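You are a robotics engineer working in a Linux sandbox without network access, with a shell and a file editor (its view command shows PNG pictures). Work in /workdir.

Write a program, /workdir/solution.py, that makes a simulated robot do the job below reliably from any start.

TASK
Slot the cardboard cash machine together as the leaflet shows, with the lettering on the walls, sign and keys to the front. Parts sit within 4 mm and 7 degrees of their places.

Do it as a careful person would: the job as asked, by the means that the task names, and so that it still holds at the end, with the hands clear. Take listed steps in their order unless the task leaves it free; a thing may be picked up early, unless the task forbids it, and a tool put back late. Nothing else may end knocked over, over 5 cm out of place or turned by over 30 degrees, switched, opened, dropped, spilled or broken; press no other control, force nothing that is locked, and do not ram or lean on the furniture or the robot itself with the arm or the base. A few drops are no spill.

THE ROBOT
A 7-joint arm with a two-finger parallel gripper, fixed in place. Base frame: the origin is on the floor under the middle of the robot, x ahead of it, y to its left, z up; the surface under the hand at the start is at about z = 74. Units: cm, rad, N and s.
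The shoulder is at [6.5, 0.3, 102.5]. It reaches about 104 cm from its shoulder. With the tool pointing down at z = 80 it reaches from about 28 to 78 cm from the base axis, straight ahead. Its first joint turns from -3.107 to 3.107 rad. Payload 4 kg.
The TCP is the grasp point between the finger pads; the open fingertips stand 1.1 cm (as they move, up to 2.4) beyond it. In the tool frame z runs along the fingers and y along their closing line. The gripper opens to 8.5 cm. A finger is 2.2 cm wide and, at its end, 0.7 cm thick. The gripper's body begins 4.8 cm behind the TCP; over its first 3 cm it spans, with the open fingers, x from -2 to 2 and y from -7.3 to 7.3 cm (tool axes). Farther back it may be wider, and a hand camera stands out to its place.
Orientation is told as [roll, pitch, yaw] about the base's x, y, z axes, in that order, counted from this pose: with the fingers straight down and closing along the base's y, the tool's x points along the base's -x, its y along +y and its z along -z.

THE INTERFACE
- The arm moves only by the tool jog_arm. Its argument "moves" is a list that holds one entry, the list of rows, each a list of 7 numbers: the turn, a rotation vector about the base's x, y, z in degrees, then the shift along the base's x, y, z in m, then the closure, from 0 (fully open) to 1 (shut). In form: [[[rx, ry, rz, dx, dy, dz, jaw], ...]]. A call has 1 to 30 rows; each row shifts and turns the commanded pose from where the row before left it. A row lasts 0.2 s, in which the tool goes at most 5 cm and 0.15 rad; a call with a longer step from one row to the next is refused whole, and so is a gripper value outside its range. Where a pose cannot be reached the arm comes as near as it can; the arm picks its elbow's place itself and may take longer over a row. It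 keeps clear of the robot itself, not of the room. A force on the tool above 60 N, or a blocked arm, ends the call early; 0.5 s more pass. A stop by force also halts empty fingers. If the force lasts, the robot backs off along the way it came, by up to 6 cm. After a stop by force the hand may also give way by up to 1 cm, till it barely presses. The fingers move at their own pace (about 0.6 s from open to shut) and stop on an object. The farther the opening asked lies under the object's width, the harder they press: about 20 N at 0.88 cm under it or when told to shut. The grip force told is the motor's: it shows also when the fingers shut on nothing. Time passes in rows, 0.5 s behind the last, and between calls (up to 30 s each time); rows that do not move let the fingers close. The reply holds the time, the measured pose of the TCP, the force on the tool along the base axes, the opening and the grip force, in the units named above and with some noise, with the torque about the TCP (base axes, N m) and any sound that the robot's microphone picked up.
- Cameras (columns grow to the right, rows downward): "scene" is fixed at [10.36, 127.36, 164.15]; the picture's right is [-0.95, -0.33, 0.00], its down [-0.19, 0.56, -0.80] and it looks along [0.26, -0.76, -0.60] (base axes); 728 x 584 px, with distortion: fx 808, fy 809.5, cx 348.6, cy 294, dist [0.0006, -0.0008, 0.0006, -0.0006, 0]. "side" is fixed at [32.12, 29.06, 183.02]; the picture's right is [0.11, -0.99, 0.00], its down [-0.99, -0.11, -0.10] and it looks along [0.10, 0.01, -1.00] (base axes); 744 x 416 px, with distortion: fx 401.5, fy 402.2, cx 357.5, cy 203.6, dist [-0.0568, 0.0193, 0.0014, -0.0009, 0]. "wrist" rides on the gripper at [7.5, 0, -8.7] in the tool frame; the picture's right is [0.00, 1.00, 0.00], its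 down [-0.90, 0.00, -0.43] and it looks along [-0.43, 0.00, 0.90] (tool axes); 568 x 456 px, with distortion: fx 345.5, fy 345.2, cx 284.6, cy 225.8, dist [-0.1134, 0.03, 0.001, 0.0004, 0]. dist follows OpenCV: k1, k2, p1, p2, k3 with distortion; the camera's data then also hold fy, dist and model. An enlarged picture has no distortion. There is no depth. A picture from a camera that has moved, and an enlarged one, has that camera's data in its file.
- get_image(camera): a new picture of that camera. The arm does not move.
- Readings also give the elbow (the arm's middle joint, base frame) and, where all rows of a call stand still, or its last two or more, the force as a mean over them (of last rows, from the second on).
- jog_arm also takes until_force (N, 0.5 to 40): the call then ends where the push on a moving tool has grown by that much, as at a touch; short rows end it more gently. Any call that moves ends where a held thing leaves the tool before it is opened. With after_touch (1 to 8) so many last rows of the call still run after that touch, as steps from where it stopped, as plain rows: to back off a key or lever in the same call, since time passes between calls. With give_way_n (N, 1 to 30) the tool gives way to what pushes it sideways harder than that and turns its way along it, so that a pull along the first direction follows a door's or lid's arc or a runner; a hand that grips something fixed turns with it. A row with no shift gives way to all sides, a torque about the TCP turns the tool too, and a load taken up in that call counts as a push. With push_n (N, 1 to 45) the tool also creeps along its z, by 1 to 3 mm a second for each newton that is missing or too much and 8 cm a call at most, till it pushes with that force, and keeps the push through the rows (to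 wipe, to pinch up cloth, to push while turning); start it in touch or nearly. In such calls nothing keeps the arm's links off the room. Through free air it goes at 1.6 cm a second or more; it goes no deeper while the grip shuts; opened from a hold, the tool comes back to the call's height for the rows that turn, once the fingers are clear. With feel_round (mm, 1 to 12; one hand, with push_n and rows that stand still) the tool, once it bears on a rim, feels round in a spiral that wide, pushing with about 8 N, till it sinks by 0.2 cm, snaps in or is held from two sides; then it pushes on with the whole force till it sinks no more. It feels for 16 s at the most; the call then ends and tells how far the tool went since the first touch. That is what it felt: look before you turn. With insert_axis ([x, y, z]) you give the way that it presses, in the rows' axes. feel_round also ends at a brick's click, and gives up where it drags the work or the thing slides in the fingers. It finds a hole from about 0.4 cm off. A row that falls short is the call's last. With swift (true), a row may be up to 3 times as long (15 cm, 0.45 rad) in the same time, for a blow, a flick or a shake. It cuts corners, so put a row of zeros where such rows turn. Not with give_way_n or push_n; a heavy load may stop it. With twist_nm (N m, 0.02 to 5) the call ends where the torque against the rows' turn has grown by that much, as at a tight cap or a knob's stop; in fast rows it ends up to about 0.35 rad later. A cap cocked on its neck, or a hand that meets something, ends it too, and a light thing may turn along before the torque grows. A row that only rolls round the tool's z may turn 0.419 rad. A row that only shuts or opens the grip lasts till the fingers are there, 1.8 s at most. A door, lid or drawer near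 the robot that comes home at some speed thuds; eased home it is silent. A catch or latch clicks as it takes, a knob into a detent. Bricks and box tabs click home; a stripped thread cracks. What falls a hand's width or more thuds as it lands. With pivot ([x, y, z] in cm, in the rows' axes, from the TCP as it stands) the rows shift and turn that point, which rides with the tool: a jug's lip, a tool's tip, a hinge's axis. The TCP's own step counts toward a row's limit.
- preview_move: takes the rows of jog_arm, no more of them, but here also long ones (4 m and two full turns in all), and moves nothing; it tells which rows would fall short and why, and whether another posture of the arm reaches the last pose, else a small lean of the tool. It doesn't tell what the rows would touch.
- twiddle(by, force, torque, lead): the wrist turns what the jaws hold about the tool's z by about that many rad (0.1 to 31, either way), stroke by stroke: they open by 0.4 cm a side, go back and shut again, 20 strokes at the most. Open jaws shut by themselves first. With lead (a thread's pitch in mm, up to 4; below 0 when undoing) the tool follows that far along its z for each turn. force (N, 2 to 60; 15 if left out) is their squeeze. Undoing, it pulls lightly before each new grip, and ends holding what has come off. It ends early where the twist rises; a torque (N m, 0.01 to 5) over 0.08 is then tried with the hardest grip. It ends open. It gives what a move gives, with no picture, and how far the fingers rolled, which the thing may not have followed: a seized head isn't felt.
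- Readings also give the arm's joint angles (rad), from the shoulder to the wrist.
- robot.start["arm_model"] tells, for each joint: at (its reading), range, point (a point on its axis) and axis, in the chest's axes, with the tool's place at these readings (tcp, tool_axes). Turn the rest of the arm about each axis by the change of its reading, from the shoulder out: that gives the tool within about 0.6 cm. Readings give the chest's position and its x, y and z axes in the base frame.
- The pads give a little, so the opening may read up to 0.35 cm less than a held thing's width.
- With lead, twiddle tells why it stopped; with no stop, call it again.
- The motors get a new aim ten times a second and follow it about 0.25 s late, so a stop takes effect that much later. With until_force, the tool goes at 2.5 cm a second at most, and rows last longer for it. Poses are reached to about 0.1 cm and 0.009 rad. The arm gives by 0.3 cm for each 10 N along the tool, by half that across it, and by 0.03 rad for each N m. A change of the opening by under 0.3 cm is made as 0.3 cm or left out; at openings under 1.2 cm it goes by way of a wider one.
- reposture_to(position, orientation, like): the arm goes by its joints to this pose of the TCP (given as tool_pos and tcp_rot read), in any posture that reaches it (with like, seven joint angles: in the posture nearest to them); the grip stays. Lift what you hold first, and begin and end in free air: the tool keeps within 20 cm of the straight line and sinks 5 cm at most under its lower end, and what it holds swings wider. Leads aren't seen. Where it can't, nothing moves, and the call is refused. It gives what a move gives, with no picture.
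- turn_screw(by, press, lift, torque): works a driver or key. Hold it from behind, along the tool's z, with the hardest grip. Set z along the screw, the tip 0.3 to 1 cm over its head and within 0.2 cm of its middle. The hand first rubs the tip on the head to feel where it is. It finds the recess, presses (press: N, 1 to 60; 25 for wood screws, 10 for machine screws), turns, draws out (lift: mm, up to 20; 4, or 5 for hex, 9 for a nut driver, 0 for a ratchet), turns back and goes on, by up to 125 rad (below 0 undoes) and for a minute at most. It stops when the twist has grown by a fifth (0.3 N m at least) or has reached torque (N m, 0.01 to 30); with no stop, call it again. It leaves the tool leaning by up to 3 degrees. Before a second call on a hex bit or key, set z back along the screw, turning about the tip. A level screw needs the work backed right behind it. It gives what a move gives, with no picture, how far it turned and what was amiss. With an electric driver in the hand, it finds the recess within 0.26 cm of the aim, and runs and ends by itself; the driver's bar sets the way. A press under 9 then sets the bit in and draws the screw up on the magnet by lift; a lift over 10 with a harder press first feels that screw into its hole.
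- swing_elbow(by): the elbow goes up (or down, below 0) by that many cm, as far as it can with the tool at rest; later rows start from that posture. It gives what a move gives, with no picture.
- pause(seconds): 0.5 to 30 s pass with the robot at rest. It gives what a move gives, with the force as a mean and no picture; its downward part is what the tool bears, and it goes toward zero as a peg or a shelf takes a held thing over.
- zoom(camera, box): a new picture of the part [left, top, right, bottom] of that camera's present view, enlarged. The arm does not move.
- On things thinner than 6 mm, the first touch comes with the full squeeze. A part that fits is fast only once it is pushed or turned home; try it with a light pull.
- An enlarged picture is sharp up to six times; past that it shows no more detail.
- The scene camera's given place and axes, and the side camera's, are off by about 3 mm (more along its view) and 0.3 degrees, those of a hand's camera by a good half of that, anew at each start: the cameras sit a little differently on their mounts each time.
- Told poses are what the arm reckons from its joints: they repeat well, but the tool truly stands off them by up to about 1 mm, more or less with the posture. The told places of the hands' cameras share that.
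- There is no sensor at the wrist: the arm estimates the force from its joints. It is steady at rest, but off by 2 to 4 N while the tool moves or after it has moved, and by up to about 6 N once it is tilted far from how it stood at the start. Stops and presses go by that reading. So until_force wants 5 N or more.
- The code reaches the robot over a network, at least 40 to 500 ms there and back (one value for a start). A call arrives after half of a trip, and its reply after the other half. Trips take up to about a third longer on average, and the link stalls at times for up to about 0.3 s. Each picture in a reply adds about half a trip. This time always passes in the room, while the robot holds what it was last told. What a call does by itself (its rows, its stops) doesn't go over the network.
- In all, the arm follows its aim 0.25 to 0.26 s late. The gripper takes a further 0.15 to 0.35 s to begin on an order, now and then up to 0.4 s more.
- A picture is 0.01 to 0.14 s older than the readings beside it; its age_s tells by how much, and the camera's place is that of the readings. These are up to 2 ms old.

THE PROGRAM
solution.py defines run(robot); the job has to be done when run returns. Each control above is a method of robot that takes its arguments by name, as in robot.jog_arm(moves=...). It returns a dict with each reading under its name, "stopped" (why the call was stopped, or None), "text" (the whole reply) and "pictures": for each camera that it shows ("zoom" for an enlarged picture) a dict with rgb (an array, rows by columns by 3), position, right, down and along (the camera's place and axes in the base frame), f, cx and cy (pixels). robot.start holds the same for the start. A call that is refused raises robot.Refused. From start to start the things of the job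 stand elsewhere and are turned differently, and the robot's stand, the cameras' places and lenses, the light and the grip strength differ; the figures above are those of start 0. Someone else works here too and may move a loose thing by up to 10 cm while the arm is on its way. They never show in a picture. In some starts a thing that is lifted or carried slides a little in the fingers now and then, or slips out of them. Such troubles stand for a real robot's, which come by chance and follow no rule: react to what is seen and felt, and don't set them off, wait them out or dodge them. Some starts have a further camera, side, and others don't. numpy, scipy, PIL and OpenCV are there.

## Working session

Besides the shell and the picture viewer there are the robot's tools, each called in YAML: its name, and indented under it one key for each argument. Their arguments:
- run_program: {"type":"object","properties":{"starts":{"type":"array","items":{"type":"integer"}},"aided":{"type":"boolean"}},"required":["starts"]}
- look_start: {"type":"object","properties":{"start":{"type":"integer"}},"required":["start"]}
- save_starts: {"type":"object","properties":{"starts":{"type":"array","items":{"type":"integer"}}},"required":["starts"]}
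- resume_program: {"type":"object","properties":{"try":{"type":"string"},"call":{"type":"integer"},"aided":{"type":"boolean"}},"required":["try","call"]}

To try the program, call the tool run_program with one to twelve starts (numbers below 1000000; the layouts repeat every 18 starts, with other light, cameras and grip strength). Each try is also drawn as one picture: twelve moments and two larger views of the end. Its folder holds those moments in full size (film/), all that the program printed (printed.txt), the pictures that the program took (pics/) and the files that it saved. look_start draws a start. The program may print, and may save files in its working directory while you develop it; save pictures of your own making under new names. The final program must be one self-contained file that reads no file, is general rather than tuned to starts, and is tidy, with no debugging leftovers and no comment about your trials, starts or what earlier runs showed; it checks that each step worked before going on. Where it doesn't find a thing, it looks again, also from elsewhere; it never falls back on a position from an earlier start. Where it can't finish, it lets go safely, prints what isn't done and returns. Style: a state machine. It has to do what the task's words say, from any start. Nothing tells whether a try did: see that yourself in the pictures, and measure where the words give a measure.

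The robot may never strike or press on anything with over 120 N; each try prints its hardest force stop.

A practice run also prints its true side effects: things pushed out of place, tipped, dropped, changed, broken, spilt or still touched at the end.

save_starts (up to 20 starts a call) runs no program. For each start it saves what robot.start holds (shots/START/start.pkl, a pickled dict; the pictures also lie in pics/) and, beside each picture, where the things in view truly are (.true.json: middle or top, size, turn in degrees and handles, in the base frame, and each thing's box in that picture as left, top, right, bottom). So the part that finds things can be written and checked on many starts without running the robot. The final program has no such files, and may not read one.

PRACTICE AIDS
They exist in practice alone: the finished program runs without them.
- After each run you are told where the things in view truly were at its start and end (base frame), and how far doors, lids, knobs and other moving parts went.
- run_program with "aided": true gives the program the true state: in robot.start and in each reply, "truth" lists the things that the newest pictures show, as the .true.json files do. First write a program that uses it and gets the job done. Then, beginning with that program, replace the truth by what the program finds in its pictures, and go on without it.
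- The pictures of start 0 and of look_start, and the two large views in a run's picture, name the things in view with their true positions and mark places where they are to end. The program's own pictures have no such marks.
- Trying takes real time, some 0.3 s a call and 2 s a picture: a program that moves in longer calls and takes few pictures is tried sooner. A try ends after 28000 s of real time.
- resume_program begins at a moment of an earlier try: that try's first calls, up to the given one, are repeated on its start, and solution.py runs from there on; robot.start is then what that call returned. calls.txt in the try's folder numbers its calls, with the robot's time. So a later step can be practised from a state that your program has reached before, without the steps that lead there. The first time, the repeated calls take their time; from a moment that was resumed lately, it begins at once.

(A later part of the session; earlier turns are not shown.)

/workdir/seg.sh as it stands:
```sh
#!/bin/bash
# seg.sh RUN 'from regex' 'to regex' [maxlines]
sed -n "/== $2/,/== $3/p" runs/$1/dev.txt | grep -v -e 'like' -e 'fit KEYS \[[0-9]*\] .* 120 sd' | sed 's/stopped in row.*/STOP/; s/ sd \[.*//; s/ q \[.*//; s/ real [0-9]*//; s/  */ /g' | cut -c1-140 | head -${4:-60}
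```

```bash
cd /workdir && ./seg.sh 024_start14 'front wall:plan' 'front wall:recover' 70 | cut -c1-190
```

```text
== front wall:plan call 245
 choose_grasp c0.96 w0.6 o1.6 r1.7 tcp[ 0.00 -2.72 2.56] z[ 0.00 -0.00 -1.00] cam[ 0.00 -1.00 0.00] 1s
== front wall:approach call 245
 247 jog 20 t 385.4 [26.34, -65.57, 85.01] F [-0.3, 1.1, -1.3] w 1.69 0.2
 fit FRONT [248] [ 0.04 -0.08 0.00 -0.06 1.02 -0.16] 1.00/0.73 178
 fit MONEY [249] [-0.02 -0.12 -0.04 -0.43 -0.89 -0.07] 1.00/0.81 120
== front wall:grip call 249
 250 jog 1 t 387.2 [26.46, -65.71, 84.65] F [-0.4, 1.4, -0.5] w 1.69 0.2 1s 
 251 jog 9 un=7 t 389.7 [26.33, -65.63, 80.84] F [-0.5, 0.6, 0.2] w 1.69 0.1 2s 
 252 jog 2 un=7 t 390.8 [26.45, -65.65, 80.45] F [-0.4, 0.5, 0.0] w 1.69 0.0 2s 
 SLIDE 1.25 -4.4 depth 2.78
 253 jog 1 t 392.1 [26.38, -65.61, 81.72] F [-1.8, 2.1, -0.1] w 1.69 0.1 1s 
 254 jog 1 t 393.6 [26.4, -65.59, 81.67] F [-0.8, 2.0, -0.2] w 0.61 24.4 3s 
 255 jog 2 t 394.8 off [ 6.67 -28.66 1.40] rot [ 4.06 0.97 -0.23] F [-0.3, 1.3, -0.6] w 0.61 23.9 3s 
== front wall:carry call 255
 257 jog 13 t 398.8 off [-0.07 0.07 7.23] rot [0.05 0.23 0.07] F [-0.8, 1.2, -0.4] w 0.65 24.8
== front wall:align call 257
 fit group [258] [ 0.02 0.05 0.10 -0.04 -0.06 -0.04] 0.72/0.52 243
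 fit group [259] [-0.09 0.05 -0.12 -0.05 0.08 -0.09] 0.94/0.65 289
 fit FRONT [258, 259] [ 0.01 -0.06 0.00 -0.38 -0.02 0.11] 0.45/0.24 345
 fit FRONT [258, 259] [ 0.00 -0.09 -0.04 -0.47 -0.00 0.04] 0.46/0.25 347
 fit FRONT [258, 259] [ 0.00 0.01 -0.00 -0.15 0.01 0.05] 0.45/0.25 345
 fit FRONT [258, 259] [ -0.01 -0.26 -0.34 -18.63 -0.04 0.07] 0.47/0.26 362
 fit FRONT [258, 259] [ 0.00 -0.04 -0.01 -0.50 -0.03 -0.09] 0.50/0.27 382
!! front wall: it is not in the fingers as it was taken
== front wall:recover call 259
== front wall:plan call 274
== front wall:inspect call 274
 276 jog 30 t 430.1 [47.41, -41.96, 108.75] F [-0.7, 0.1, -0.1] w 8.53 0.0
 277 jog 2 t 431.2 [48.25, -41.01, 108.72] F [0.0, 1.1, 0.6] w 8.53 0.0 1s 
 280 jog 26 t 437.8 [46.85, -42.73, 108.69] F [-0.3, 1.1, 0.0] w 8.53 0.0
 283 jog 15 t 442.0 [48.3, -42.57, 108.64] F [-0.9, 1.6, 0.6] w 8.53 0.0
 fit BATTERY [278, 281, 284, 285] [ 0.56 0.18 -0.22 1.03 -4.12 3.34] 0.69/0.38 349
 fit MOTOR [278, 281, 284, 285] [ 0.44 0.31 0.00 1.03 2.09 -0.05] 0.65/0.39 432
 fit ROLL [278, 281, 284, 285] [-0.29 -0.19 -0.01 2.03 -0.43 0.39] 0.28/0.12 340
 fit SLEEVE [278, 281, 284, 285] [ 0.06 -0.15 0.09 0.37 0.96 1.64] 0.38/0.18 690
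 fit SIDE [278, 281, 284, 285] [ 0.29 0.30 0.01 -0.28 -0.15 0.44] 0.64/0.36 1040
 fit SIDE [278, 281, 284, 285] [ 0.24 0.48 0.12 1.79 -3.05 0.66] 0.75/0.42 996
!! receipt roll: it is no longer in its place
!! card sleeve: it is no longer in its place
!! motor: it is no longer in its place
!! battery: it is no longer in its place
== front wall:choose call 285 mem 424
== battery:scan call 285
 287 jog 5 t 448.0 [47.92, -49.08, 101.3] F [-1.5, 0.9, 0.1] w 8.53 0.0 2s 
 291 jog 6 t 450.8 [48.21, -38.17, 101.32] F [-1.2, 1.4, -0.2] w 8.53 0.1 2s 
 294 jog 5 t 453.0 [59.02, -38.04, 101.25] F [-0.8, 0.5, 0.3] w 8.53 0.0 2s 
 find receipt roll 5 None [(0.6, -16.4, 4.9, 0.3), (0.54, 5.1, 4.7, 2.3), (0.54, 5.1, 4.7, 2.3)] 15s
 find card sleeve 5 [ -4.86 4.75 2.45 107.40 11.93 35.49] [(0.96, -4.9, 4.8, 2.4), (0.73, -9.9, 1.9, 2.8), (0.68, -9.8, 0.6, 2.4)] 18s
 298 jog 6 t 485.8 [48.2, -40.12, 101.91] F [-0.3, 0.1, -0.2] w 8.53 0.0 3s 
 302 jog 5 t 488.4 [36.24, -39.46, 101.87] F [0.0, 2.1, -0.5] w 8.53 0.0 2s 
 305 jog 6 t 490.8 [36.88, -51.57, 101.84] F [-0.3, 1.9, -0.2] w 8.53 0.1 3s 
 find receipt roll 10 None [(0.69, 5.1, 4.7, 2.3), (0.69, 5.1, 4.7, 2.3), (0.68, 5.1, 4.7, 2.3)] 20s
 309 jog 10 t 514.5 [41.7, -24.61, 96.06] F [-0.6, 0.7, 0.3] w 8.53 0.1
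 313 jog 5 t 517.1 [32.76, -33.53, 96.12] F [-1.5, 1.5, -0.7] w 8.53 0.0 1s 
 316 jog 5 t 519.5 [24.01, -42.35, 96.05] F [-0.1, 1.1, 0.0] w 8.53 0.1 2s 
 319 jog 6 t 522.1 [15.1, -51.13, 95.95] F [-0.4, 0.9, -0.1] w 8.53 0.2 2s 
 322 jog 6 t 524.5 [6.37, -59.98, 96.01] F [-0.6, 1.6, 0.4] w 8.53 0.0 2s 
 find receipt roll 17 None [(0.69, 5.1, 4.7, 2.3), (0.69, 5.1, 4.7, 2.3), (0.68, 5.1, 4.7, 2.3)] 21s
 326 jog 8 t 548.6 [13.47, -66.88, 107.99] F [-0.4, 0.7, 1.2] w 8.53 0.1 3s 
 330 jog 7 t 551.7 [25.62, -59.18, 108.66] F [1.1, 1.2, -0.2] w 8.53 0.0 2s 
 333 jog 7 t 554.5 [38.42, -48.88, 108.82] F [-0.8, 0.6, 0.0] w 8.53 0.1 2s 
 336 jog 7 t 557.0 [52.44, -38.18, 108.64] F [-1.6, 1.4, -0.1] w 8.53 0.1 2s 
 339 jog 8 t 560.0 [62.89, -24.49, 108.86] F [-0.2, 0.3, 0.0] w 8.53 0.0 2s 
 342 jog 6 t 562.4 [70.8, -11.63, 108.42] F [-0.1, 0.7, 0.5] w 8.53 0.0 2s 
 find receipt roll 25 None [(0.75, 5.1, 4.7, 2.3), (0.74, 5.1, 4.7, 2.3), (0.74, 5.1, 4.7, 2.3)] 32s
 346 jog 7 t 590.3 [62.28, 2.85, 108.74] F [0.3, -0.5, 0.3] w 8.53 0.1 3s 
 350 jog 7 t 593.3 [49.67, -9.9, 108.6] F [-1.0, 0.2, -0.3] w 8.53 0.1 2s 
 353 jog 8 t 596.1 [36.75, -22.62, 108.65] F [-0.2, 1.5, 0.3] w 8.53 0.1 2s 
 356 jog 8 t 599.1 [24.09, -35.29, 108.66] F [-0.6, 1.4, -0.6] w 8.53 0.0 2s 
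```

```bash
cd /workdir; ls; wc -l src/*.py; ls runs | tail -20
```

```text
ba.py
brief.py
build.py
cal0.pkl
cal1.pkl
dev.py
e1.py
e2.py
e3.py
e4.py
e5.py
e6.py
e7.py
ed1.py
ed2.py
ed3.py
ed4.py
ed5.py
ed6.py
firsts.py
hooks.py
kin.py
lib0.py
mktail.py
montage.py
mv.py
ortho.py
pics
replay.py
runs
seg.sh
shots
solution.py
src
src_015
src_016
src_017
src_019
src_022
start0
sub.py
t1.py
t10.py
t11.py
t12.py
t13.py
t14.py
t15.py
t16.py
t17.py
t18.py
t19.py
t2.py
t20.py
t21.py
t22.py
t23.py
t24.py
t25.py
t26.py
t27.py
t28.py
t29.py
t3.py
t30.py
t31.py
t32.py
t33.py
t34.py
t35.py
t36.py
t37.py
t38.py
t39.py
t4.py
t40.py
t41.py
t42.py
t43.py
t44.pkl
t44.py
t45.py
t46.py
t47.py
t48.py
t5.py
t6.py
t7.py
t8.py
t9.py
tail1.py
tail2.py
v
x1.py
x2.py
x3.py
   298 src/a_geom.py
   229 src/b_parts.py
   207 src/c_vision.py
   215 src/d_arm.py
   106 src/e_plan.py
   160 src/e_qgrasp.py
   285 src/f_find.py
   754 src/g_job.py
     7 src/z_run.py
  2261 total
018_start31
018_start34
019_start31
019_start34
019_start39
019_start44
020_start44
021_start44
022_start44
022_start49
022_start50
022_start52
023_start0
023_start3
023_start4
023_start9
024_start13
024_start14
024_start2
024_start6
```

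```bash
cd /workdir; cat src/g_job.py | head -420
```

```text
# ----------------------------------------------------------------------------
# What is known of the work
# ----------------------------------------------------------------------------

class Bench:
    """The kit's pose, and each part's pose in the kit's frame, kept up to date by looking.

    from_aside: the kit's pose as the scene camera last showed it well.
    leads: poses near which a missing part may be. doubted: poses that a closer look did not bear out.
    """

    def __init__(self, arm, eyes):
        self.arm, self.eyes = arm, eyes
        self.kit = self.from_aside = None
        self.at = {p: p.rack for p in PARTS if p.rack is not None}
        self.fitted, self.leads, self.doubted = set(), defaultdict(list), defaultdict(list)

    def bodies(self, *without, kit=None):
        """Everything that is known to stand on the table, with its pose."""
        kit = self.kit if kit is None else kit
        return [(shape, kit) for shape in (ROOM, CUTTING_MAT, FIXTURES, BASE)] \
            + [(p.shape, kit @ T) for p, T in self.at.items() if p not in without]

    def missing(self):
        return [p for p in PARTS if p not in self.at]

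    def loose(self):
        return [p for p, T in self.at.items() if p not in self.fitted and not in_rack(p, T)]

    def lose(self, part):
        self.fitted.discard(part)
        self.leads[part].append(self.at.pop(part))

    def doubt(self, part):
        self.doubted[part].append(self.at[part])
        self.lose(part)

    def take(self, part):
        del self.at[part]
        self.leads[part], self.doubted[part] = [], []

    def sites(self, part):
        """The points round which a missing part is likely to lie."""
        points = [np.minimum(T[:3, 3], (np.inf, np.inf, 6)) for T in self.leads[part]]
        return points[:1] + [p for p in points[-1:] if norm((p - points[0])[:2]) > 6]

    def set_scene_camera(self, views):
        fit = Fit(Group(racked()), self.kit, spread(0.4, 0.3, pivot=apply(inv(self.kit), views[0].eye)),
                  views, most=500)
        self.eyes.mounts['scene'] = inv(views[0].told) @ self.kit @ inv(fit.T) @ views[0].T
        self.from_aside = self.kit

    def find(self, part, views, least):
        """Search the views for a missing part, and take the best pose if it has the least conviction asked."""
        clues = [Clues(view, self.kit, self.bodies()) for view in views]

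        def worth(fit):
            doubts = sum(all(np.less(apart(self.kit @ T, fit.T), (1, 20))) for T in self.doubted[part])
            return conviction(part.shape, fit, clues) - 0.06 * doubts

        found = [(worth(fit), fit.T) for fit in (self.sight(part, at, views) for at in self.leads[part][-3:])]
        if not any(w > SURE + 0.05 for w, _ in found):
            for fits in search(part.shape, clues, self.sites(part)):
                found += [(worth(fit), fit.T) for fit in fits]
                if not self.leads[part] and any(w > SURE + 0.05 for w, _ in found):
                    break
        best, T = max(found, key=lambda f: f[0], default=(0, None))
        if best > least:
            self.lay(part, T)

    def lay(self, part, T):
        self.at[part] = levelled(part.shape, inv(self.kit) @ T, Relief(self.kit, self.bodies(part)))

    def sight(self, part, at, views):
        """The fit of a part that was last seen at a pose of the kit's frame."""
        shape, up = part.shape, at[2, :3]
        hinge = np.abs(np.cross(up, shape.prisms[0].axes[2]))
        if in_rack(part, at) or (shape in PANELS and hinge.max() > 0.98):
            wide, narrow = (spread((s, s, s) - 0.5 * s * np.abs(up), lean * hinge + 0.3 + 0.4 * np.abs(up),
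                                   pivot=shape.foot(at)) for s, lean in ((0.25, 5), (0.13, 4 if shape is CARD else 0.6)))
        else:
            level = np.abs(up).max() > 0.9999
            wide, narrow = (spread((s, s, 0.06 if level else 0.15), (0.2, 0.2, 8 * s) if level else 8 * s, at[:3, :3].T)
                            for s in (0.4, 0.15))

        def fitted(guess, basis):
            return Fit.best(shape, guess, basis, views, self.bodies(part))

        near = fitted(self.kit @ at, narrow)
        if part.rack is not None and near.support > 0.9:
            return near
        moved = fitted(fitted(self.kit @ at, wide).T, narrow)
        return moved if moved.merit > near.merit + 0.02 * in_rack(part, at) else near

    def confirm(self, part, view):
        """The pose in which a close view shows a part, or None if it is not there."""
        fit = self.sight(part, self.at[part], [view])
        if part.rack is not None:
            return fit.T if fit.support > 0.72 else None
        return fit.T if likeness(part.shape, fit, [Clues(view, self.kit, self.bodies(part))]) > 0.5 else None

    def check_loose(self, view, without):
        """Forget the loose parts that the view shows to be gone from their places."""
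        for part in self.loose():
            T, others = self.kit @ self.at[part], self.bodies(part)
            points = apply(T, thinned(part.shape.edges[:, 0], 60))
            if part is not without and view.sees(points, others).mean() > 0.8:
                if Fit(part.shape, T, spread(0.15, 2), [view], others, 120).support < 0.7:
                    self.lose(part)

    def review(self, views):
        """Strike the parts that the views show to be gone, or out of place, from those that are fitted."""
        for part in (p for p in PARTS if p in self.fitted):
            fit = Fit.best(part.shape, self.kit @ self.at[part], spread(0.15, 1.5), views, self.bodies(part)[3:])
            if fit.count > 100 and fit.support < 0.55:
                self.lose(part)
            elif fit.count > 100 and misplaced(part, inv(self.kit) @ fit.T) > 1.5:
                self.at[part] = inv(self.kit) @ fit.T
                self.fitted.remove(part)

    def swaying(self):
        """The side walls, as long as they are free to lean."""
        braced = any(p.shape is BACK for p in self.fitted)
        return [p for p in PARTS if p.shape is SIDE and p in self.fitted and not braced]

    def close_up(self, part, T, stage=None):
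        """Views of a part near its place, or near a stage, and the pose of the kit that they show there."""
        at = part.place if stage is None else stage
        point, entry = apply(at, part.shape.foot(at)), part.ways[0][0] if stage is None else Z
        around, corners = np.array([X, -X, Y, -Y]), apply(T, part.shape.corners)
        wrist, scene = (self.eyes.look(name, np.vstack([corners, apply(self.kit, point + entry + r * around)]))
                        for name, r in (('wrist', 6.5), ('scene', 4.5)))
        firm = [p for p in PARTS if p in self.fitted and p not in self.swaying()
                and p.rack is not None and p.shape not in (ROLLER, CARD)]
        frame = Group([(BASE if stage is None else FIXTURES, np.eye(4)), *((p.shape, p.place) for p in firm)])
        others = [(p.shape, self.kit @ at) for p, at in self.at.items() if p not in (*firm, part)]
        others.append((part.shape, T))
        fit = Fit(frame, self.kit, spread((0.15, 0.15, 0.08), (0.08, 0.08, 0.15), pivot=point), [wrist], others, 500)
        kit = fit.T if fit.support > 0.5 else self.kit
        aside = Fit(frame, kit, spread(0.2, 0.1, pivot=point), [scene], others, 500)
        if max(fit.support, aside.support) < 0.5 and stage is None:
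            raise Setback('the machine is not where it was')
        if aside.count > 60:
            if aside.support < 0.6:
                return [wrist], kit
            self.from_aside = aside.T
        scene.T = kit @ inv(self.from_aside) @ scene.T
        return [wrist, scene], kit

    def in_hand(self, part, T, views, kit):
        """The fit of a held part that was at the pose T. The pads set a thin part square, but not a wide one."""
        tool, bodies = inv(T) @ self.arm.tool, self.bodies(kit=kit)[3:]
        axes, middle = tool[:3, :3], apply(tool, (0, 0, tip(self.arm.width) - 0.8))

        def fitted(guess, shift, degrees):
            twist = 0.6 * degrees if self.arm.width > 1 else 0.15
            basis = spread((shift, 0.025, shift), (twist, degrees, twist), axes, middle)
            return Fit.best(part.shape, guess, basis, views, bodies)

        best = fitted(T, 0.08, 0.8)
        for shift, degrees in ((0.35, 4), (1.0, 12)):
            slid = fitted(fitted(T, shift, degrees).T, 0.08, 0.8)
            best = slid if slid.merit > best.merit + 0.04 else best
            if best.support > 0.8:
                break
        return best

    def seat(self, part, T, views, kit):
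        """The kit's pose as it would be if the parts that take this one sat just in their places."""
        hosts = [p for p in PARTS if p.name in part.hosts]
        if not hosts:
            return kit
        fit = Fit(Group((p.shape, p.place) for p in hosts), kit,
                  spread((0.05, 0.07, 0.03), (0.05, 0.05, 0.2), pivot=part.place[:3, 3]), views,
                  [*self.bodies(part, *hosts, kit=kit)[3:], (part.shape, T)], 400)
        return fit.T if fit.support > 0.5 else kit

    def sway(self, part, T, views, kit):
        """How far off their places the side walls stand, at the height at which a cross wall meets them."""
        walls, basis = self.swaying(), spread((0.05, 0.03, 0.03), (2, 0.1, 0.2), pivot=-7.2 * Z)
        for wall in walls:
            fit = Fit.best(SIDE, kit @ wall.place, basis, views, [*self.bodies(wall, kit=kit)[3:], (part.shape, T)])
            if fit.count > 40:
                if fit.support < 0.5:
                    self.lose(wall)
                    raise Setback(f'the {wall.name} is not where it was')
                self.at[wall] = inv(kit) @ fit.T
        leans = np.degrees([self.at[wall][1, 2] for wall in walls])
        if np.ptp(leans) > 3:
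            self.fitted.remove(walls[np.abs(leans).argmax()])
            raise Setback('a side wall leans')
        meetings = [np.array([part.place[0, 3], wall.place[1, 3], max(part.gates)]) for wall in walls]
        return np.mean([apply(self.at[w] @ inv(w.place), p) - p for w, p in zip(walls, meetings)], 0)

    def open_ground(self, part):
        """A point of the mat with room round it, at a handy distance from the arm."""
        points = grid(CUTTING_MAT.low + 4, CUTTING_MAT.high - 4, 1.0, MAT)
        above = apply(self.kit, points + Z)
        unhandy = np.abs(norm((above - self.arm.chain.shoulder)[:, :2], axis=1) - 45)
        return points[np.argmax(Obstacles(self.bodies(part)[2:]).gaps(above, 13) - 0.3 * unhandy)]

    def stages(self, part):
        """Sets of poses in which a part can be set down to be taken anew, the most upright first, with their gates."""
        shape, obstacles, spot = part.shape, Obstacles(self.bodies(part)[2:]), self.open_ground(part)

        def standing(point, turns):
            poses = (self.kit @ pose((*point[:2], MAT - (shape.corners @ R[2]).min()), R) for R in turns)
            return [T for T in poses if obstacles.gap(shape, T, 0.1) > 0.02]

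        if shape in PANELS:
            normal = shape.prisms[0].axes[2]
            for angles in ((0,), (90, -90)):
                turns = [H @ turn(normal, angle) for H in HALF_TURNS for angle in angles]
                yield standing(part.rack[:3, 3], turns), {0.9: np.where(normal[:2], 0.08, 0.3)}
        for R in ATTITUDES:
            size = np.abs(R @ (shape.high - shape.low))
            if size[2] < 4 * size[:2].min():
                yield standing(spot, [turn(Z, heading) @ R for heading in range(0, 360, 45)]), OPEN_GROUND


SURE = 0.87
OPEN_GROUND = {1.2: (1, 1)}


def in_rack(part, T):
    return part.rack is not None and all(np.less(apart(part.rack, T), (1.5, 12)))


def levelled(shape, T, relief):
    """The pose made exact, if the shape lies nearly flat on what is under it. A spindle's own turn is free."""
    if shape in SPINDLES:
        axis = np.eye(3)[SPINDLES[shape]]
        across = np.roll(axis, 1)
        T = T @ pose(R=turn(axis, np.degrees(np.arctan2(T[2, :3] @ np.cross(axis, across), T[2, :3] @ across))))
    k = np.abs(T[2, :3]).argmax()
    up = T[:3, k] * np.sign(T[2, k])
    flat = pose(T[:3, 3], Rotation.align_vectors([Z], [up])[0].as_matrix() @ T[:3, :3])
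    flat, tipped_over = (relief.rest(shape, flat[None], tilts)[0] for tilts in ((), (8,)))
    steady = apply(flat - tipped_over, shape.middle)[2] < 0.04
    return flat if steady and up[2] > np.cos(np.radians(10)) and abs(flat[2, 3] - T[2, 3]) < 0.3 else T


def misplaced(part, T):
    """How far a pose in the kit's frame is from the part's place, as a share of what is allowed. Sitting proud counts more."""
    shift = norm(np.maximum((T - part.place)[:3, 3], (-np.inf, -np.inf, 0)) * (1, 1, 1.5))
    axis = SPINDLES.get(part.shape)
    angle = min(apart(part.place @ twin, T)[1] for twin in part.twins) if axis is None \
        else np.degrees(np.arccos(min(1, abs(T[axis, axis]))))
    return max(shift / 0.4, angle / 7)


class Hunt:
    """The odds of where a seat truly lies along x and y, counted from where it was seen."""

    PLACES = 0.03 * np.arange(-20, 21)

    def __init__(self, gates):
        self.gates, self.play = gates, np.min(list(gates.values()), 0)
        r = np.hypot(*np.meshgrid(*(self.PLACES / np.clip(0.55 * p, 0.06, 0.09) for p in self.play), indexing='ij'))
        self.odds = np.exp(-0.5 * r ** 2) + 0.04 * np.exp(-0.5 * (r / 3) ** 2)

    def chances(self, aims, play):
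        """Along one axis: the chance that the part goes in, for each aim and each place of the seat."""
        return expit((play - np.abs(np.subtract.outer(aims, self.PLACES))) / 0.025)

    def aim(self):
        along_x, along_y = (self.chances(self.PLACES, p) for p in self.play)
        i, j = np.unravel_index((along_x @ self.odds @ along_y.T).argmax(), self.odds.shape)
        return np.array([self.PLACES[i], self.PLACES[j], 0])

    def caught(self, at, height):
        """Learn from a try that ended at a height: it passed the gates above, and not the next one."""
        for gate, play in sorted(self.gates.items(), reverse=True):
            passed = gate > height + 0.8
            chance = np.outer(*(self.chances(at[i], play[i] * (2 if passed else 1)) for i in (0, 1)))
            if not passed:
                self.odds *= 1 - 0.9 * chance
                break
            self.odds *= 0.2 + chance


# ----------------------------------------------------------------------------
# The job, as a state machine: each state does one step and names the next
# ----------------------------------------------------------------------------

PATIENCE = 10
SLIDING = np.array([1, 0, 1, 0, 1, 0])


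class Job:
    """The states, and what they share.

    gripped: the tool's pose when it took the part. held: the part's pose in the tool's frame.
    goal, way: where the part is to go, and how, as last seen.
    """

    def __init__(self, robot):
        self.robot, self.arm = robot, Arm(robot)
        self.eyes, self.pilot = Eyes(robot, self.arm), Pilot(self.arm)
        self.bench = Bench(self.arm, self.eyes)
        self.part = self.grasp = self.gripped = self.held = self.goal = self.way = self.hunt = None
        self.setbacks, self.shunned, self.looks, self.inspected = Counter(), defaultdict(list), 0, True

    def run(self, state):
        while state:
            try:
                state = state()
            except (Setback, self.robot.Refused) as trouble:
                print(f'{self.part.name if self.part else "survey"}: {trouble}')
                self.setbacks[self.part] += 1
                state = self.recover if self.setbacks[self.part] < PATIENCE + 4 else None

    @property
    def staging(self):
        """Whether the part is to be set down elsewhere than in its place."""
        return self.grasp.gates is not None

    @property
    def gates(self):
        return self.grasp.gates or self.part.gates

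    def seated(self):
        """Whether the part sits well. A side wall has to stand straight, for the cross walls to meet it."""
        at = self.bench.at[self.part]
        lean = abs(np.degrees(at[1, 2])) / 1.6 * (self.part.shape is SIDE)
        return max(misplaced(self.part, at), lean) < 0.8 + 0.05 * self.setbacks[self.part]

    # Moving

    def vantage(self, point, distance, heading=180):
        """A pose for looking at a point of the kit."""
        kit = self.bench.kit
        ahead = np.degrees(np.arctan2(kit[1, 0], kit[0, 0]))
        return self.pilot.vantage(apply(kit, point), distance, ahead + heading, self.eyes.on_hand)

    def holding(self):
        return self.held is not None and self.arm.squeeze > 2 and self.arm.width > 0.12

    def check_hold(self):
        if not self.holding():
            raise Setback('it has slipped out of the fingers')

    def fly(self, goal, opening=OPEN, then=()):
        if self.held is None:
            self.arm.set_jaw(opening)
            movers = [(hand(round(opening, 1)), np.eye(4))]
        else:
            movers = [(hand(self.grasp.width), np.eye(4)), (self.part.shape, self.held)]
        arrived = self.pilot.fly(goal, Obstacles(self.bench.bodies()), movers, then)
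        if self.held is not None:
            self.check_hold()
        if not arrived:
            raise Setback('the arm was stopped on its way')

    def backed_off(self, tool, T):
        """The tool's pose drawn back until its fingers are clear of the part at the pose T."""
        part = Obstacles([(self.part.shape, T)])
        poses = [tool @ pose((0, 0, -back)) for back in np.arange(1.0, 10, 0.5)]
        return next((P for P in poses if room(part, 0, [P]) >= 0.5), poses[-1]) @ pose((0, 0, -1.2))

    def set_out(self):
        self.goal, self.way, self.hunt, self.looks = self.grasp.goal, self.grasp.way, Hunt(self.gates), 0

    def way_out(self):
        """The direction in which the held part left where it was."""
        up = self.grasp.taken[:3, 2]
        return up if up[2] > 0.975 else Z

    def offset(self):
        """Where the held part's foot is, counted from its goal."""
        foot = self.part.shape.foot(self.goal)
        return apply(self.arm.tool @ self.held, foot) - apply(self.goal, foot)

    def engaged(self):
        """Whether the held part is so far into its seat that drawing it out might lift its neighbours."""
        offset = self.offset()
        return not self.staging and offset[2] < max(self.part.gates) - 0.8 \
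            and norm(offset - along(self.way, offset[2])) < 0.7

    def passable(self):
        """Whether the arm can take the part along its way as it now sits in the fingers."""
        tools = [shifted(self.goal @ inv(self.held), d) for d in (self.way[0] + 0.5 * Z, *self.way)]
        return self.arm.reaches(tools) and room(Obstacles(self.bench.bodies()), self.grasp.width, tools[::-1]) > -0.05

    def steer(self, offsets, square=False, **options):
        """Take the held part's foot through offsets from its goal. square: also turn the part as it is to sit."""
        R, foot = (self.goal if square else self.arm.tool @ self.held)[:3, :3], self.part.shape.foot(self.goal)
        origin = apply(self.goal, foot) - R @ foot
        free = self.arm.move(*(pose(origin + d, R) @ inv(self.held) for d in offsets), **options)
        self.check_hold()
        return free

    # Finding the work

    def survey(self):
        """Find the kit, and learn how the cameras truly sit."""
        bench, eyes = self.bench, self.eyes
        scene = eyes.look('scene') if self.setbacks else eyes.lenses['scene']
        fit = find_kit(scene)
        if fit.support < 0.6:
            raise Setback('the kit is not to be seen')
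        bench.kit = pose(np.r_[fit.T[:2, 3], SURFACE - TABLE], turn(Z, np.degrees(unstep(fit.T)[5])))
        if self.arm.joints[1] < -0.3 or abs(self.arm.joints[2]) > 0.9:
            self.arm.reposture(self.vantage((-8, -15, 0), 40))
        sightings, pads = [], []
        for heading in (-90, 90, 180):
            self.fly(self.vantage((0, 0, 0), 27, heading))
            view = eyes.look('wrist', apply(bench.kit, BASE.corners))
            sightings.append((view, Fit(BASE, bench.kit, spread(0.6, 0.7), [view], most=500)))
        for prism in PADS.prisms:
            view = eyes.look('wrist', apply(self.arm.tool, Shape(prism).corners))
            view.hand = []
            basis = spread(0.3, 0.3, pivot=eyes.on_hand[:3, 3])
            pads.append((view, Fit(PADS, self.arm.tool, basis, [view]), self.arm.tool))
        if min(fit.support for _, fit in sightings) < 0.6:
            raise Setback('the base is not clearly seen')
        bench.kit, eyes.mounts['wrist'] = calibrate(sightings, bench.kit, pads)
        bench.set_scene_camera([scene])
```

```bash
cd /workdir; sed -n 420,760p src/g_job.py
```

```text
        bench.set_scene_camera([scene])
        return self.choose

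    def choose(self):
        """Take up the next part of the leaflet."""
        left = [p for p in PARTS if p not in self.bench.fitted]
        if not left:
            return self.finish if self.inspected else self.inspect
        self.part, self.grasp = left[0], None
        if self.setbacks[self.part] >= PATIENCE:
            return self.finish
        return self.scan if self.bench.missing() else self.plan

    def scan(self):
        """Look for the missing parts: round where they last were, then along the table, ever further afield."""
        bench, views = self.bench, []
        sweeps = [(site + np.array([-8 * Y, -9 * X, 8 * Y]), 33) for p in bench.missing() for site in bench.sites(p)]
        sweeps += [(np.linspace((x, first, MAT), (x, last, MAT), count), distance) for x, first, last, count, distance
                   in ((-18, -42, 8, 5, 31), (-4, -48, 42, 6, 44), (-26, -48, 42, 6, 44))]
        while sweeps and bench.missing():
            stops, distance = sweeps.pop(0)
            if apply(inv(bench.kit), self.arm.tool[:3, 3])[1] > stops[:, 1].mean():
                stops = stops[::-1]
            for i, stop in enumerate(stops):
                self.fly(self.vantage(stop, distance))
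                views.append(self.eyes.look('wrist'))
                if i in (0, len(stops) - 1):
                    far = stops[[len(stops) // 2, -1 - i]] + np.reshape(np.c_[rect(0, 0, 18, 10), np.zeros(4)], (4, 1, 3))
                    views.append(self.eyes.look('scene', apply(bench.kit, np.vstack(far))))
            for part in bench.missing():
                bench.find(part, views, SURE if sweeps else SURE - 0.17)
        if self.part in bench.missing():
            raise Setback('it is nowhere to be seen')
        return self.plan

    def inspect(self):
        """Look the machine over: what has been knocked out of its place has to be fitted again."""
        bench, views, fitted = self.bench, [], set(self.bench.fitted)
        corners = np.vstack([apply(T, shape.corners) for shape, T in bench.bodies(*(set(PARTS) - fitted))[3:]])
        for heading in (-90, 90, 180):
            self.fly(self.vantage((0, 0, 6), 36, heading))
            views.append(self.eyes.look('wrist', corners))
        bench.review([*views, self.eyes.look('scene', corners)])
        for part in fitted - bench.fitted:
            print(f'{part.name}: it is no longer in its place')
            self.setbacks[part] += 1
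        self.inspected = True
        return self.choose

    # Taking a part

    def plan(self):
        """Choose a grasp that serves at the part's place too; failing that, one to set it down anew."""
        at = self.bench.at[self.part]
        if self.bench.fitted and not self.inspected:
            return self.inspect
        if self.seated():
            return self.verify
        self.grasp = self.fitting(self.bench.kit @ at) or self.regrasp(self.bench.kit @ at)
        return self.approach

    def fitting(self, here):
        """The best grasp that takes the part from a pose into its place, or None."""
        part, kit, chain = self.part, self.bench.kit, self.arm.chain
        places, bodies = [kit @ part.place @ twin for twin in part.twins], self.bench.bodies(part)
        takes = [here] + [tipped(chain, part, here)] * (in_rack(part, inv(kit) @ here) and part.shape in (SIDE, BACK))
        best, least = None, np.inf
        for extra, (way, taken) in enumerate((w, t) for w in part.ways for t in takes):
            grasp = choose_grasp(chain, part, here, taken, places, way @ kit[:3, :3].T, bodies, self.shunned[part])
            if grasp and grasp.cost + 0.3 * extra < least:
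                best, least = grasp, grasp.cost + 0.3 * extra
            if least < 1.7:
                break
        return best

    def regrasp(self, here):
        """A grasp that sets the part down so that it can be fitted from there, if need be by further stages."""
        part, bodies, stages = self.part, self.bench.bodies(self.part), list(self.bench.stages(self.part))

        @lru_cache(None)
        def serving(i, moves):
            return [T for T in stages[i][0] if (self.fitting(T) if moves == 1 else leading(T, moves - 1))]

        def leading(T, moves):
            for i, (_, gates) in enumerate(stages):
                way = np.outer((max(gates), 0), Z)
                found = choose_grasp(self.arm.chain, part, T, T, serving(i, moves), way, bodies, self.shunned[part])
                if found:
                    found.gates = gates
                    return found
            return None

        self.setbacks[part] += 1
        grasp = leading(here, 1) or leading(here, 2) or leading(here, 3)
        if grasp is None:
            self.bench.doubt(part)
            raise Setback('there is no way to take hold of it')
        return grasp

    def approach(self):
        """Bring the open hand before the part, and see that all is as it was."""
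        part, bench, grasp = self.part, self.bench, self.grasp
        here, tool = bench.kit @ bench.at[part], grasp.taken @ grasp.tool
        before = self.backed_off(tool, here)
        self.fly(self.arm.chain.within_reach(before, NEAREST - 0.5, FARTHEST + 0.2), grasp.opening,
                 [tool, shifted(tool, 2.5 * Z)])
        seen = bench.confirm(part, self.eyes.look('wrist', apply(here, 1.15 * part.shape.corners)))
        loose = [p for p in bench.loose() if p is not part]
        if loose:
            corners = np.vstack([apply(bench.kit @ bench.at[p], 1.3 * p.shape.corners) for p in loose])
            bench.check_loose(self.eyes.look('scene', corners), part)
        if seen is None:
            bench.doubt(part)
        gone = [p.name for p in (part, *loose) if p not in bench.at]
        if gone:
            raise Setback(f'the {gone[0]} is not where it was')
        shift, angle = apart(here, seen)
        if shift > 0.6 or angle > 8:
            bench.lay(part, seen)
            raise Setback('it has been shifted')
        grasp.taken = seen @ inv(here) @ grasp.taken
        return self.grip

    def grip(self):
        """Go in with care, close the fingers, and check what is between them."""
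        arm, grasp = self.arm, self.grasp
        tool = grasp.taken @ grasp.tool
        back = -apply(inv(tool), arm.tool[:3, 3])[2]
        arm.move(tool @ pose((0, 0, 0.4 - back)))
        for goal in (tool @ pose((0, 0, -0.5)), tool):
            arm.move(goal, stride=0.45, until_force=7)
            if apart(arm.tool, goal)[0] > 0.35:
                raise Setback('the hand met something on its way in')
        if not arm.pinch(grasp.width):
            arm.grip(grasp.opening)
            self.bench.doubt(self.part)
            raise Setback('the fingers did not close on it as they should')
        grasp.tool = grasp.tool @ step(unstep(inv(tool) @ arm.tool) * SLIDING)
        self.held, self.gripped = inv(grasp.tool), arm.tool
        self.set_out()
        self.bench.take(self.part)
        if self.engaged():
            return self.align
        arm.move(shifted(arm.tool, 1.8 * self.way_out()), stride=0.9)
        self.check_hold()
        return self.carry

    def carry(self):
        """Bring the part above its goal."""
        tool = self.goal @ inv(self.held)
        hover = self.way[0] + HOVER * Z - self.part.shy * self.bench.kit[:3, 0] * (not self.staging)
        self.fly(shifted(tool, hover), then=[shifted(tool, d) for d in self.way])
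        return self.align

    # Fitting it

    def align(self):
        """See how the part sits in the fingers and where its seat is."""
        part, bench, arm, grasp = self.part, self.bench, self.arm, self.grasp
        self.looks += 1
        if self.looks > 7:
            raise Setback('it does not go in')
        T = arm.tool @ inv(grasp.tool)
        views, kit = bench.close_up(part, T, inv(bench.kit) @ grasp.goal if self.staging else None)
        fit = bench.in_hand(part, T, views, kit)
        if fit.support < 0.5:
            raise Setback('it is not in the fingers as it was taken')
        self.held = inv(arm.tool) @ fit.T
        if self.staging:
            seat = kit
        elif part.hosts == SIDES and bench.swaying():
            dx, dy, _ = bench.sway(part, fit.T, views, kit)
            seat, self.way = kit @ pose(dx * X), swayed(grasp.way, max(part.gates), dy * kit[:3, 1])
        else:
            seat = bench.seat(part, fit.T, views, kit)
        self.goal = seat @ inv(bench.kit) @ grasp.goal
        if part.shape in SPINDLES:
            axis = SPINDLES[part.shape]
            lean = Rotation.align_vectors([self.goal[:3, axis]], [fit.T[:3, axis]])[0].as_matrix()
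            self.goal[:3, :3] = lean @ fit.T[:3, :3]
        shift, angle = apart(T, fit.T)
        if shift > 0.35 or angle > 2.5:
            slide = unstep(self.held @ grasp.tool) * (SLIDING if grasp.width < 1 else 1)
            grasp.tool, self.hunt = grasp.tool @ inv(step(slide)), Hunt(self.gates)
            if not (self.staging or self.engaged() or self.passable()):
                raise Setback('it has slid too far in the fingers')
        if (shift < 0.6 and angle < 4) or self.engaged():
            return self.insert
        self.steer([np.r_[self.offset()[:2], max(self.offset()[2], self.way[0, 2] + HOVER)]], True, stride=1)
        return self.align

    def line_up(self, aim):
        """Set the part square, just above the beginning of its way, or where it is if it is engaged."""
        way = self.way
        target = along(way, self.offset()[2] if self.engaged() else way[0, 2] + 0.45) + aim
        for i in range(3):
            askew = apart(self.arm.tool @ self.held, self.goal)[1] > (0.35, 0.6, 1.0)[i]
            if askew or norm((self.offset() - target)[:2]) > 0.15 or i == 0:
                self.steer([target + 0.35 * Z, target], askew, stride=0.6, until_force=8)

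    def press(self, aim, force, first=()):
        """Lower the part along its way until it bears on something. Tells how high above its goal it is."""
        way, offsets = self.way, list(first)
        while True:
            z = (offsets or [self.offset()])[-1][2]
            while z > -0.3 and len(offsets) < 20:
                z -= 0.3 if 0.9 < z < way[0, 2] - 0.6 else 0.15
                offsets.append(along(way, z) + aim)
            free = self.steer(offsets, until_force=force)
            if not free or z <= -0.3 or self.offset()[2] > z + 0.3:
                return self.offset()[2]
            offsets = []

    def wriggle(self):
        """Work a caught part round a small circle while it is pushed a little lower."""
        start, angles = self.offset(), np.radians(60 * np.arange(13))
        helix = np.c_[0.17 * np.cos(angles), 0.17 * np.sin(angles), -np.linspace(0.08, 0.42, 13)]
        self.steer(start + np.vstack([-0.06 * Z, helix, -0.42 * Z]))

    def sink(self, aim, first):
        """Press gently; where the part catches, wriggle it in or follow its bevel. Tells the height that is left."""
        way = self.way
        height, before = self.press(aim, 6, first), np.inf
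        while 0.15 < height < before - 0.15 and (height > 0.7 or height < way[0, 2] - 0.35):
            if 0.7 < height < way[0, 2] + 0.5:
                self.wriggle()
            height, before = self.press((self.offset() - along(way, self.offset()[2])) * (1, 1, 0), 8), height
        return height

    def insert(self):
        """Lower the part. Where it catches, lift it a little and try where the seat is then likeliest."""
        way, axes, first = self.way, self.bench.kit[:3, :3], []
        aim = axes @ self.hunt.aim()
        self.line_up(aim)
        for _ in range(3):
            height = self.sink(aim, first)
            if height < np.clip(0.42 * way[0, 2], 0.2, 0.55):
                return self.release
            if height > way[0, 2] + 0.5:
                break
            self.hunt.caught(axes.T @ (self.offset() - along(way, height)), height)
            aim = axes @ self.hunt.aim()
            first = [self.offset() + 0.3 * Z, along(way, height + 0.4) + aim]
        self.steer([self.offset() + (0.3 if self.engaged() else 0.9) * Z], stride=0.8)
        return self.align

    def withdraw(self):
        """Lift the held part back along its way, until it is clear of its seat."""
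        way, now = self.way, self.offset()
        aside = now - along(way, now[2])
        self.steer([point + aside for point in (*way[::-1], way[0] + 0.8 * Z) if point[2] > now[2]] or [now], stride=0.8)

    def release(self):
        """Let go of the part and draw the hand back."""
        arm, T = self.arm, self.arm.tool @ self.held
        arm.grip(self.grasp.release)
        self.held = None
        self.bench.at[self.part] = inv(self.bench.kit) @ T
        arm.move(self.backed_off(arm.tool, T), stride=1.5)
        if not self.staging:
            return self.verify
        self.bench.lay(self.part, T)
        return self.choose

    def verify(self):
        """See that the part sits in its place."""
        part, bench = self.part, self.bench
        T = bench.kit @ bench.at[part]
        views, kit = bench.close_up(part, T)
        bodies = bench.bodies(part, kit=kit)[3:]
        for shift, degrees in ((0.15, 1.5), (0.2, 6), (0.3, 15)):
            basis = spread(shift, degrees, pivot=part.shape.foot(T) * (degrees > 2))
            fit = Fit.best(part.shape, T, basis, views, bodies)
            if degrees > 2:
                fit = Fit.best(part.shape, fit.T, spread(0.15, 1.5), views, bodies)
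            if fit.support > 0.8 and fit.merit > 0.48:
                break
        else:
            bench.lose(part)
            raise Setback('it is not where it was let go')
        bench.at[part] = inv(kit) @ fit.T
        if not self.seated():
            raise Setback('it does not sit in its place')
        bench.fitted.add(part)
        self.inspected &= len(bench.fitted) < len(PARTS)
        return self.choose

    # Setbacks, and the end

    def recover(self):
        """After a setback: free the hand, and take the part up afresh."""
        arm, bench = self.arm, self.bench
        if self.part is None:
            return self.survey if self.setbacks[None] < PATIENCE else None
        self.inspected = False
        if self.setbacks[self.part] > 1 and self.grasp:
            self.shunned[self.part].append(self.grasp.tool)
        if self.holding():
            return self.release if self.engaged() else self.set_down if self.staging else self.put_back
        if self.held is not None:
            last = arm.tool @ self.held
            near = [T for T in (self.grasp.taken, self.goal) if norm((T - last)[:2, 3]) < 6]
            bench.leads[self.part] = [inv(bench.kit) @ T for T in (last, *near)]
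        self.held = None
        arm.set_jaw(min(OPEN, arm.width + 0.6))
        arm.move(arm.tool, arm.tool @ pose((0, 0, -4)), stride=1.5)
        return self.choose

    def put_back(self):
        """Take the held part back to where it came from, set as square as the arm's reach allows."""
        grasp, shape = self.grasp, self.part.shape
        if norm(self.offset()[:2]) < 3:
            self.withdraw()
        poses = np.array([between(grasp.taken, self.gripped @ self.held, share) for share in np.linspace(0, 1, 6)])
        undersides = np.array([apply(T, shape.corners)[:, 2].min() for T in poses])
        poses[:, 2, 3] += undersides[0] - undersides
        reached = np.isfinite(strain(self.arm.chain, shifted(poses @ inv(self.held), 2 * Z)))
        grasp.goal, grasp.release = poses[reached.argmax() if reached.any() else -1], grasp.opening
        grasp.way, grasp.gates = np.outer((1, 0), self.way_out()), {1: (0.1, 0.1)}
        self.set_out()
        return self.carry

    def set_down(self):
        """Lower the held part until it bears on something: on open ground, unless it is just above its goal."""
        arm, bench, T = self.arm, self.bench, self.arm.tool @ self.held
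        if norm(self.offset()[:2]) > 3:
            spot = apply(bench.kit, bench.open_ground(self.part)) + (3 + norm(self.part.shape.foot(T))) * Z
            tools = np.array([pose(spot, turn(Z, a) @ T[:3, :3]) for a in range(0, 360, 30)]) @ inv(self.held)
            self.fly(tools[strain(arm.chain, tools).argmin()])
        arm.move(shifted(arm.tool, (SURFACE - arm.tool[2, 3]) * Z), stride=0.4, until_force=6)
        return self.release

    def finish(self):
        """Take the hand clear of the work."""
        self.fly(self.vantage((0, 0, 8), 38))
```

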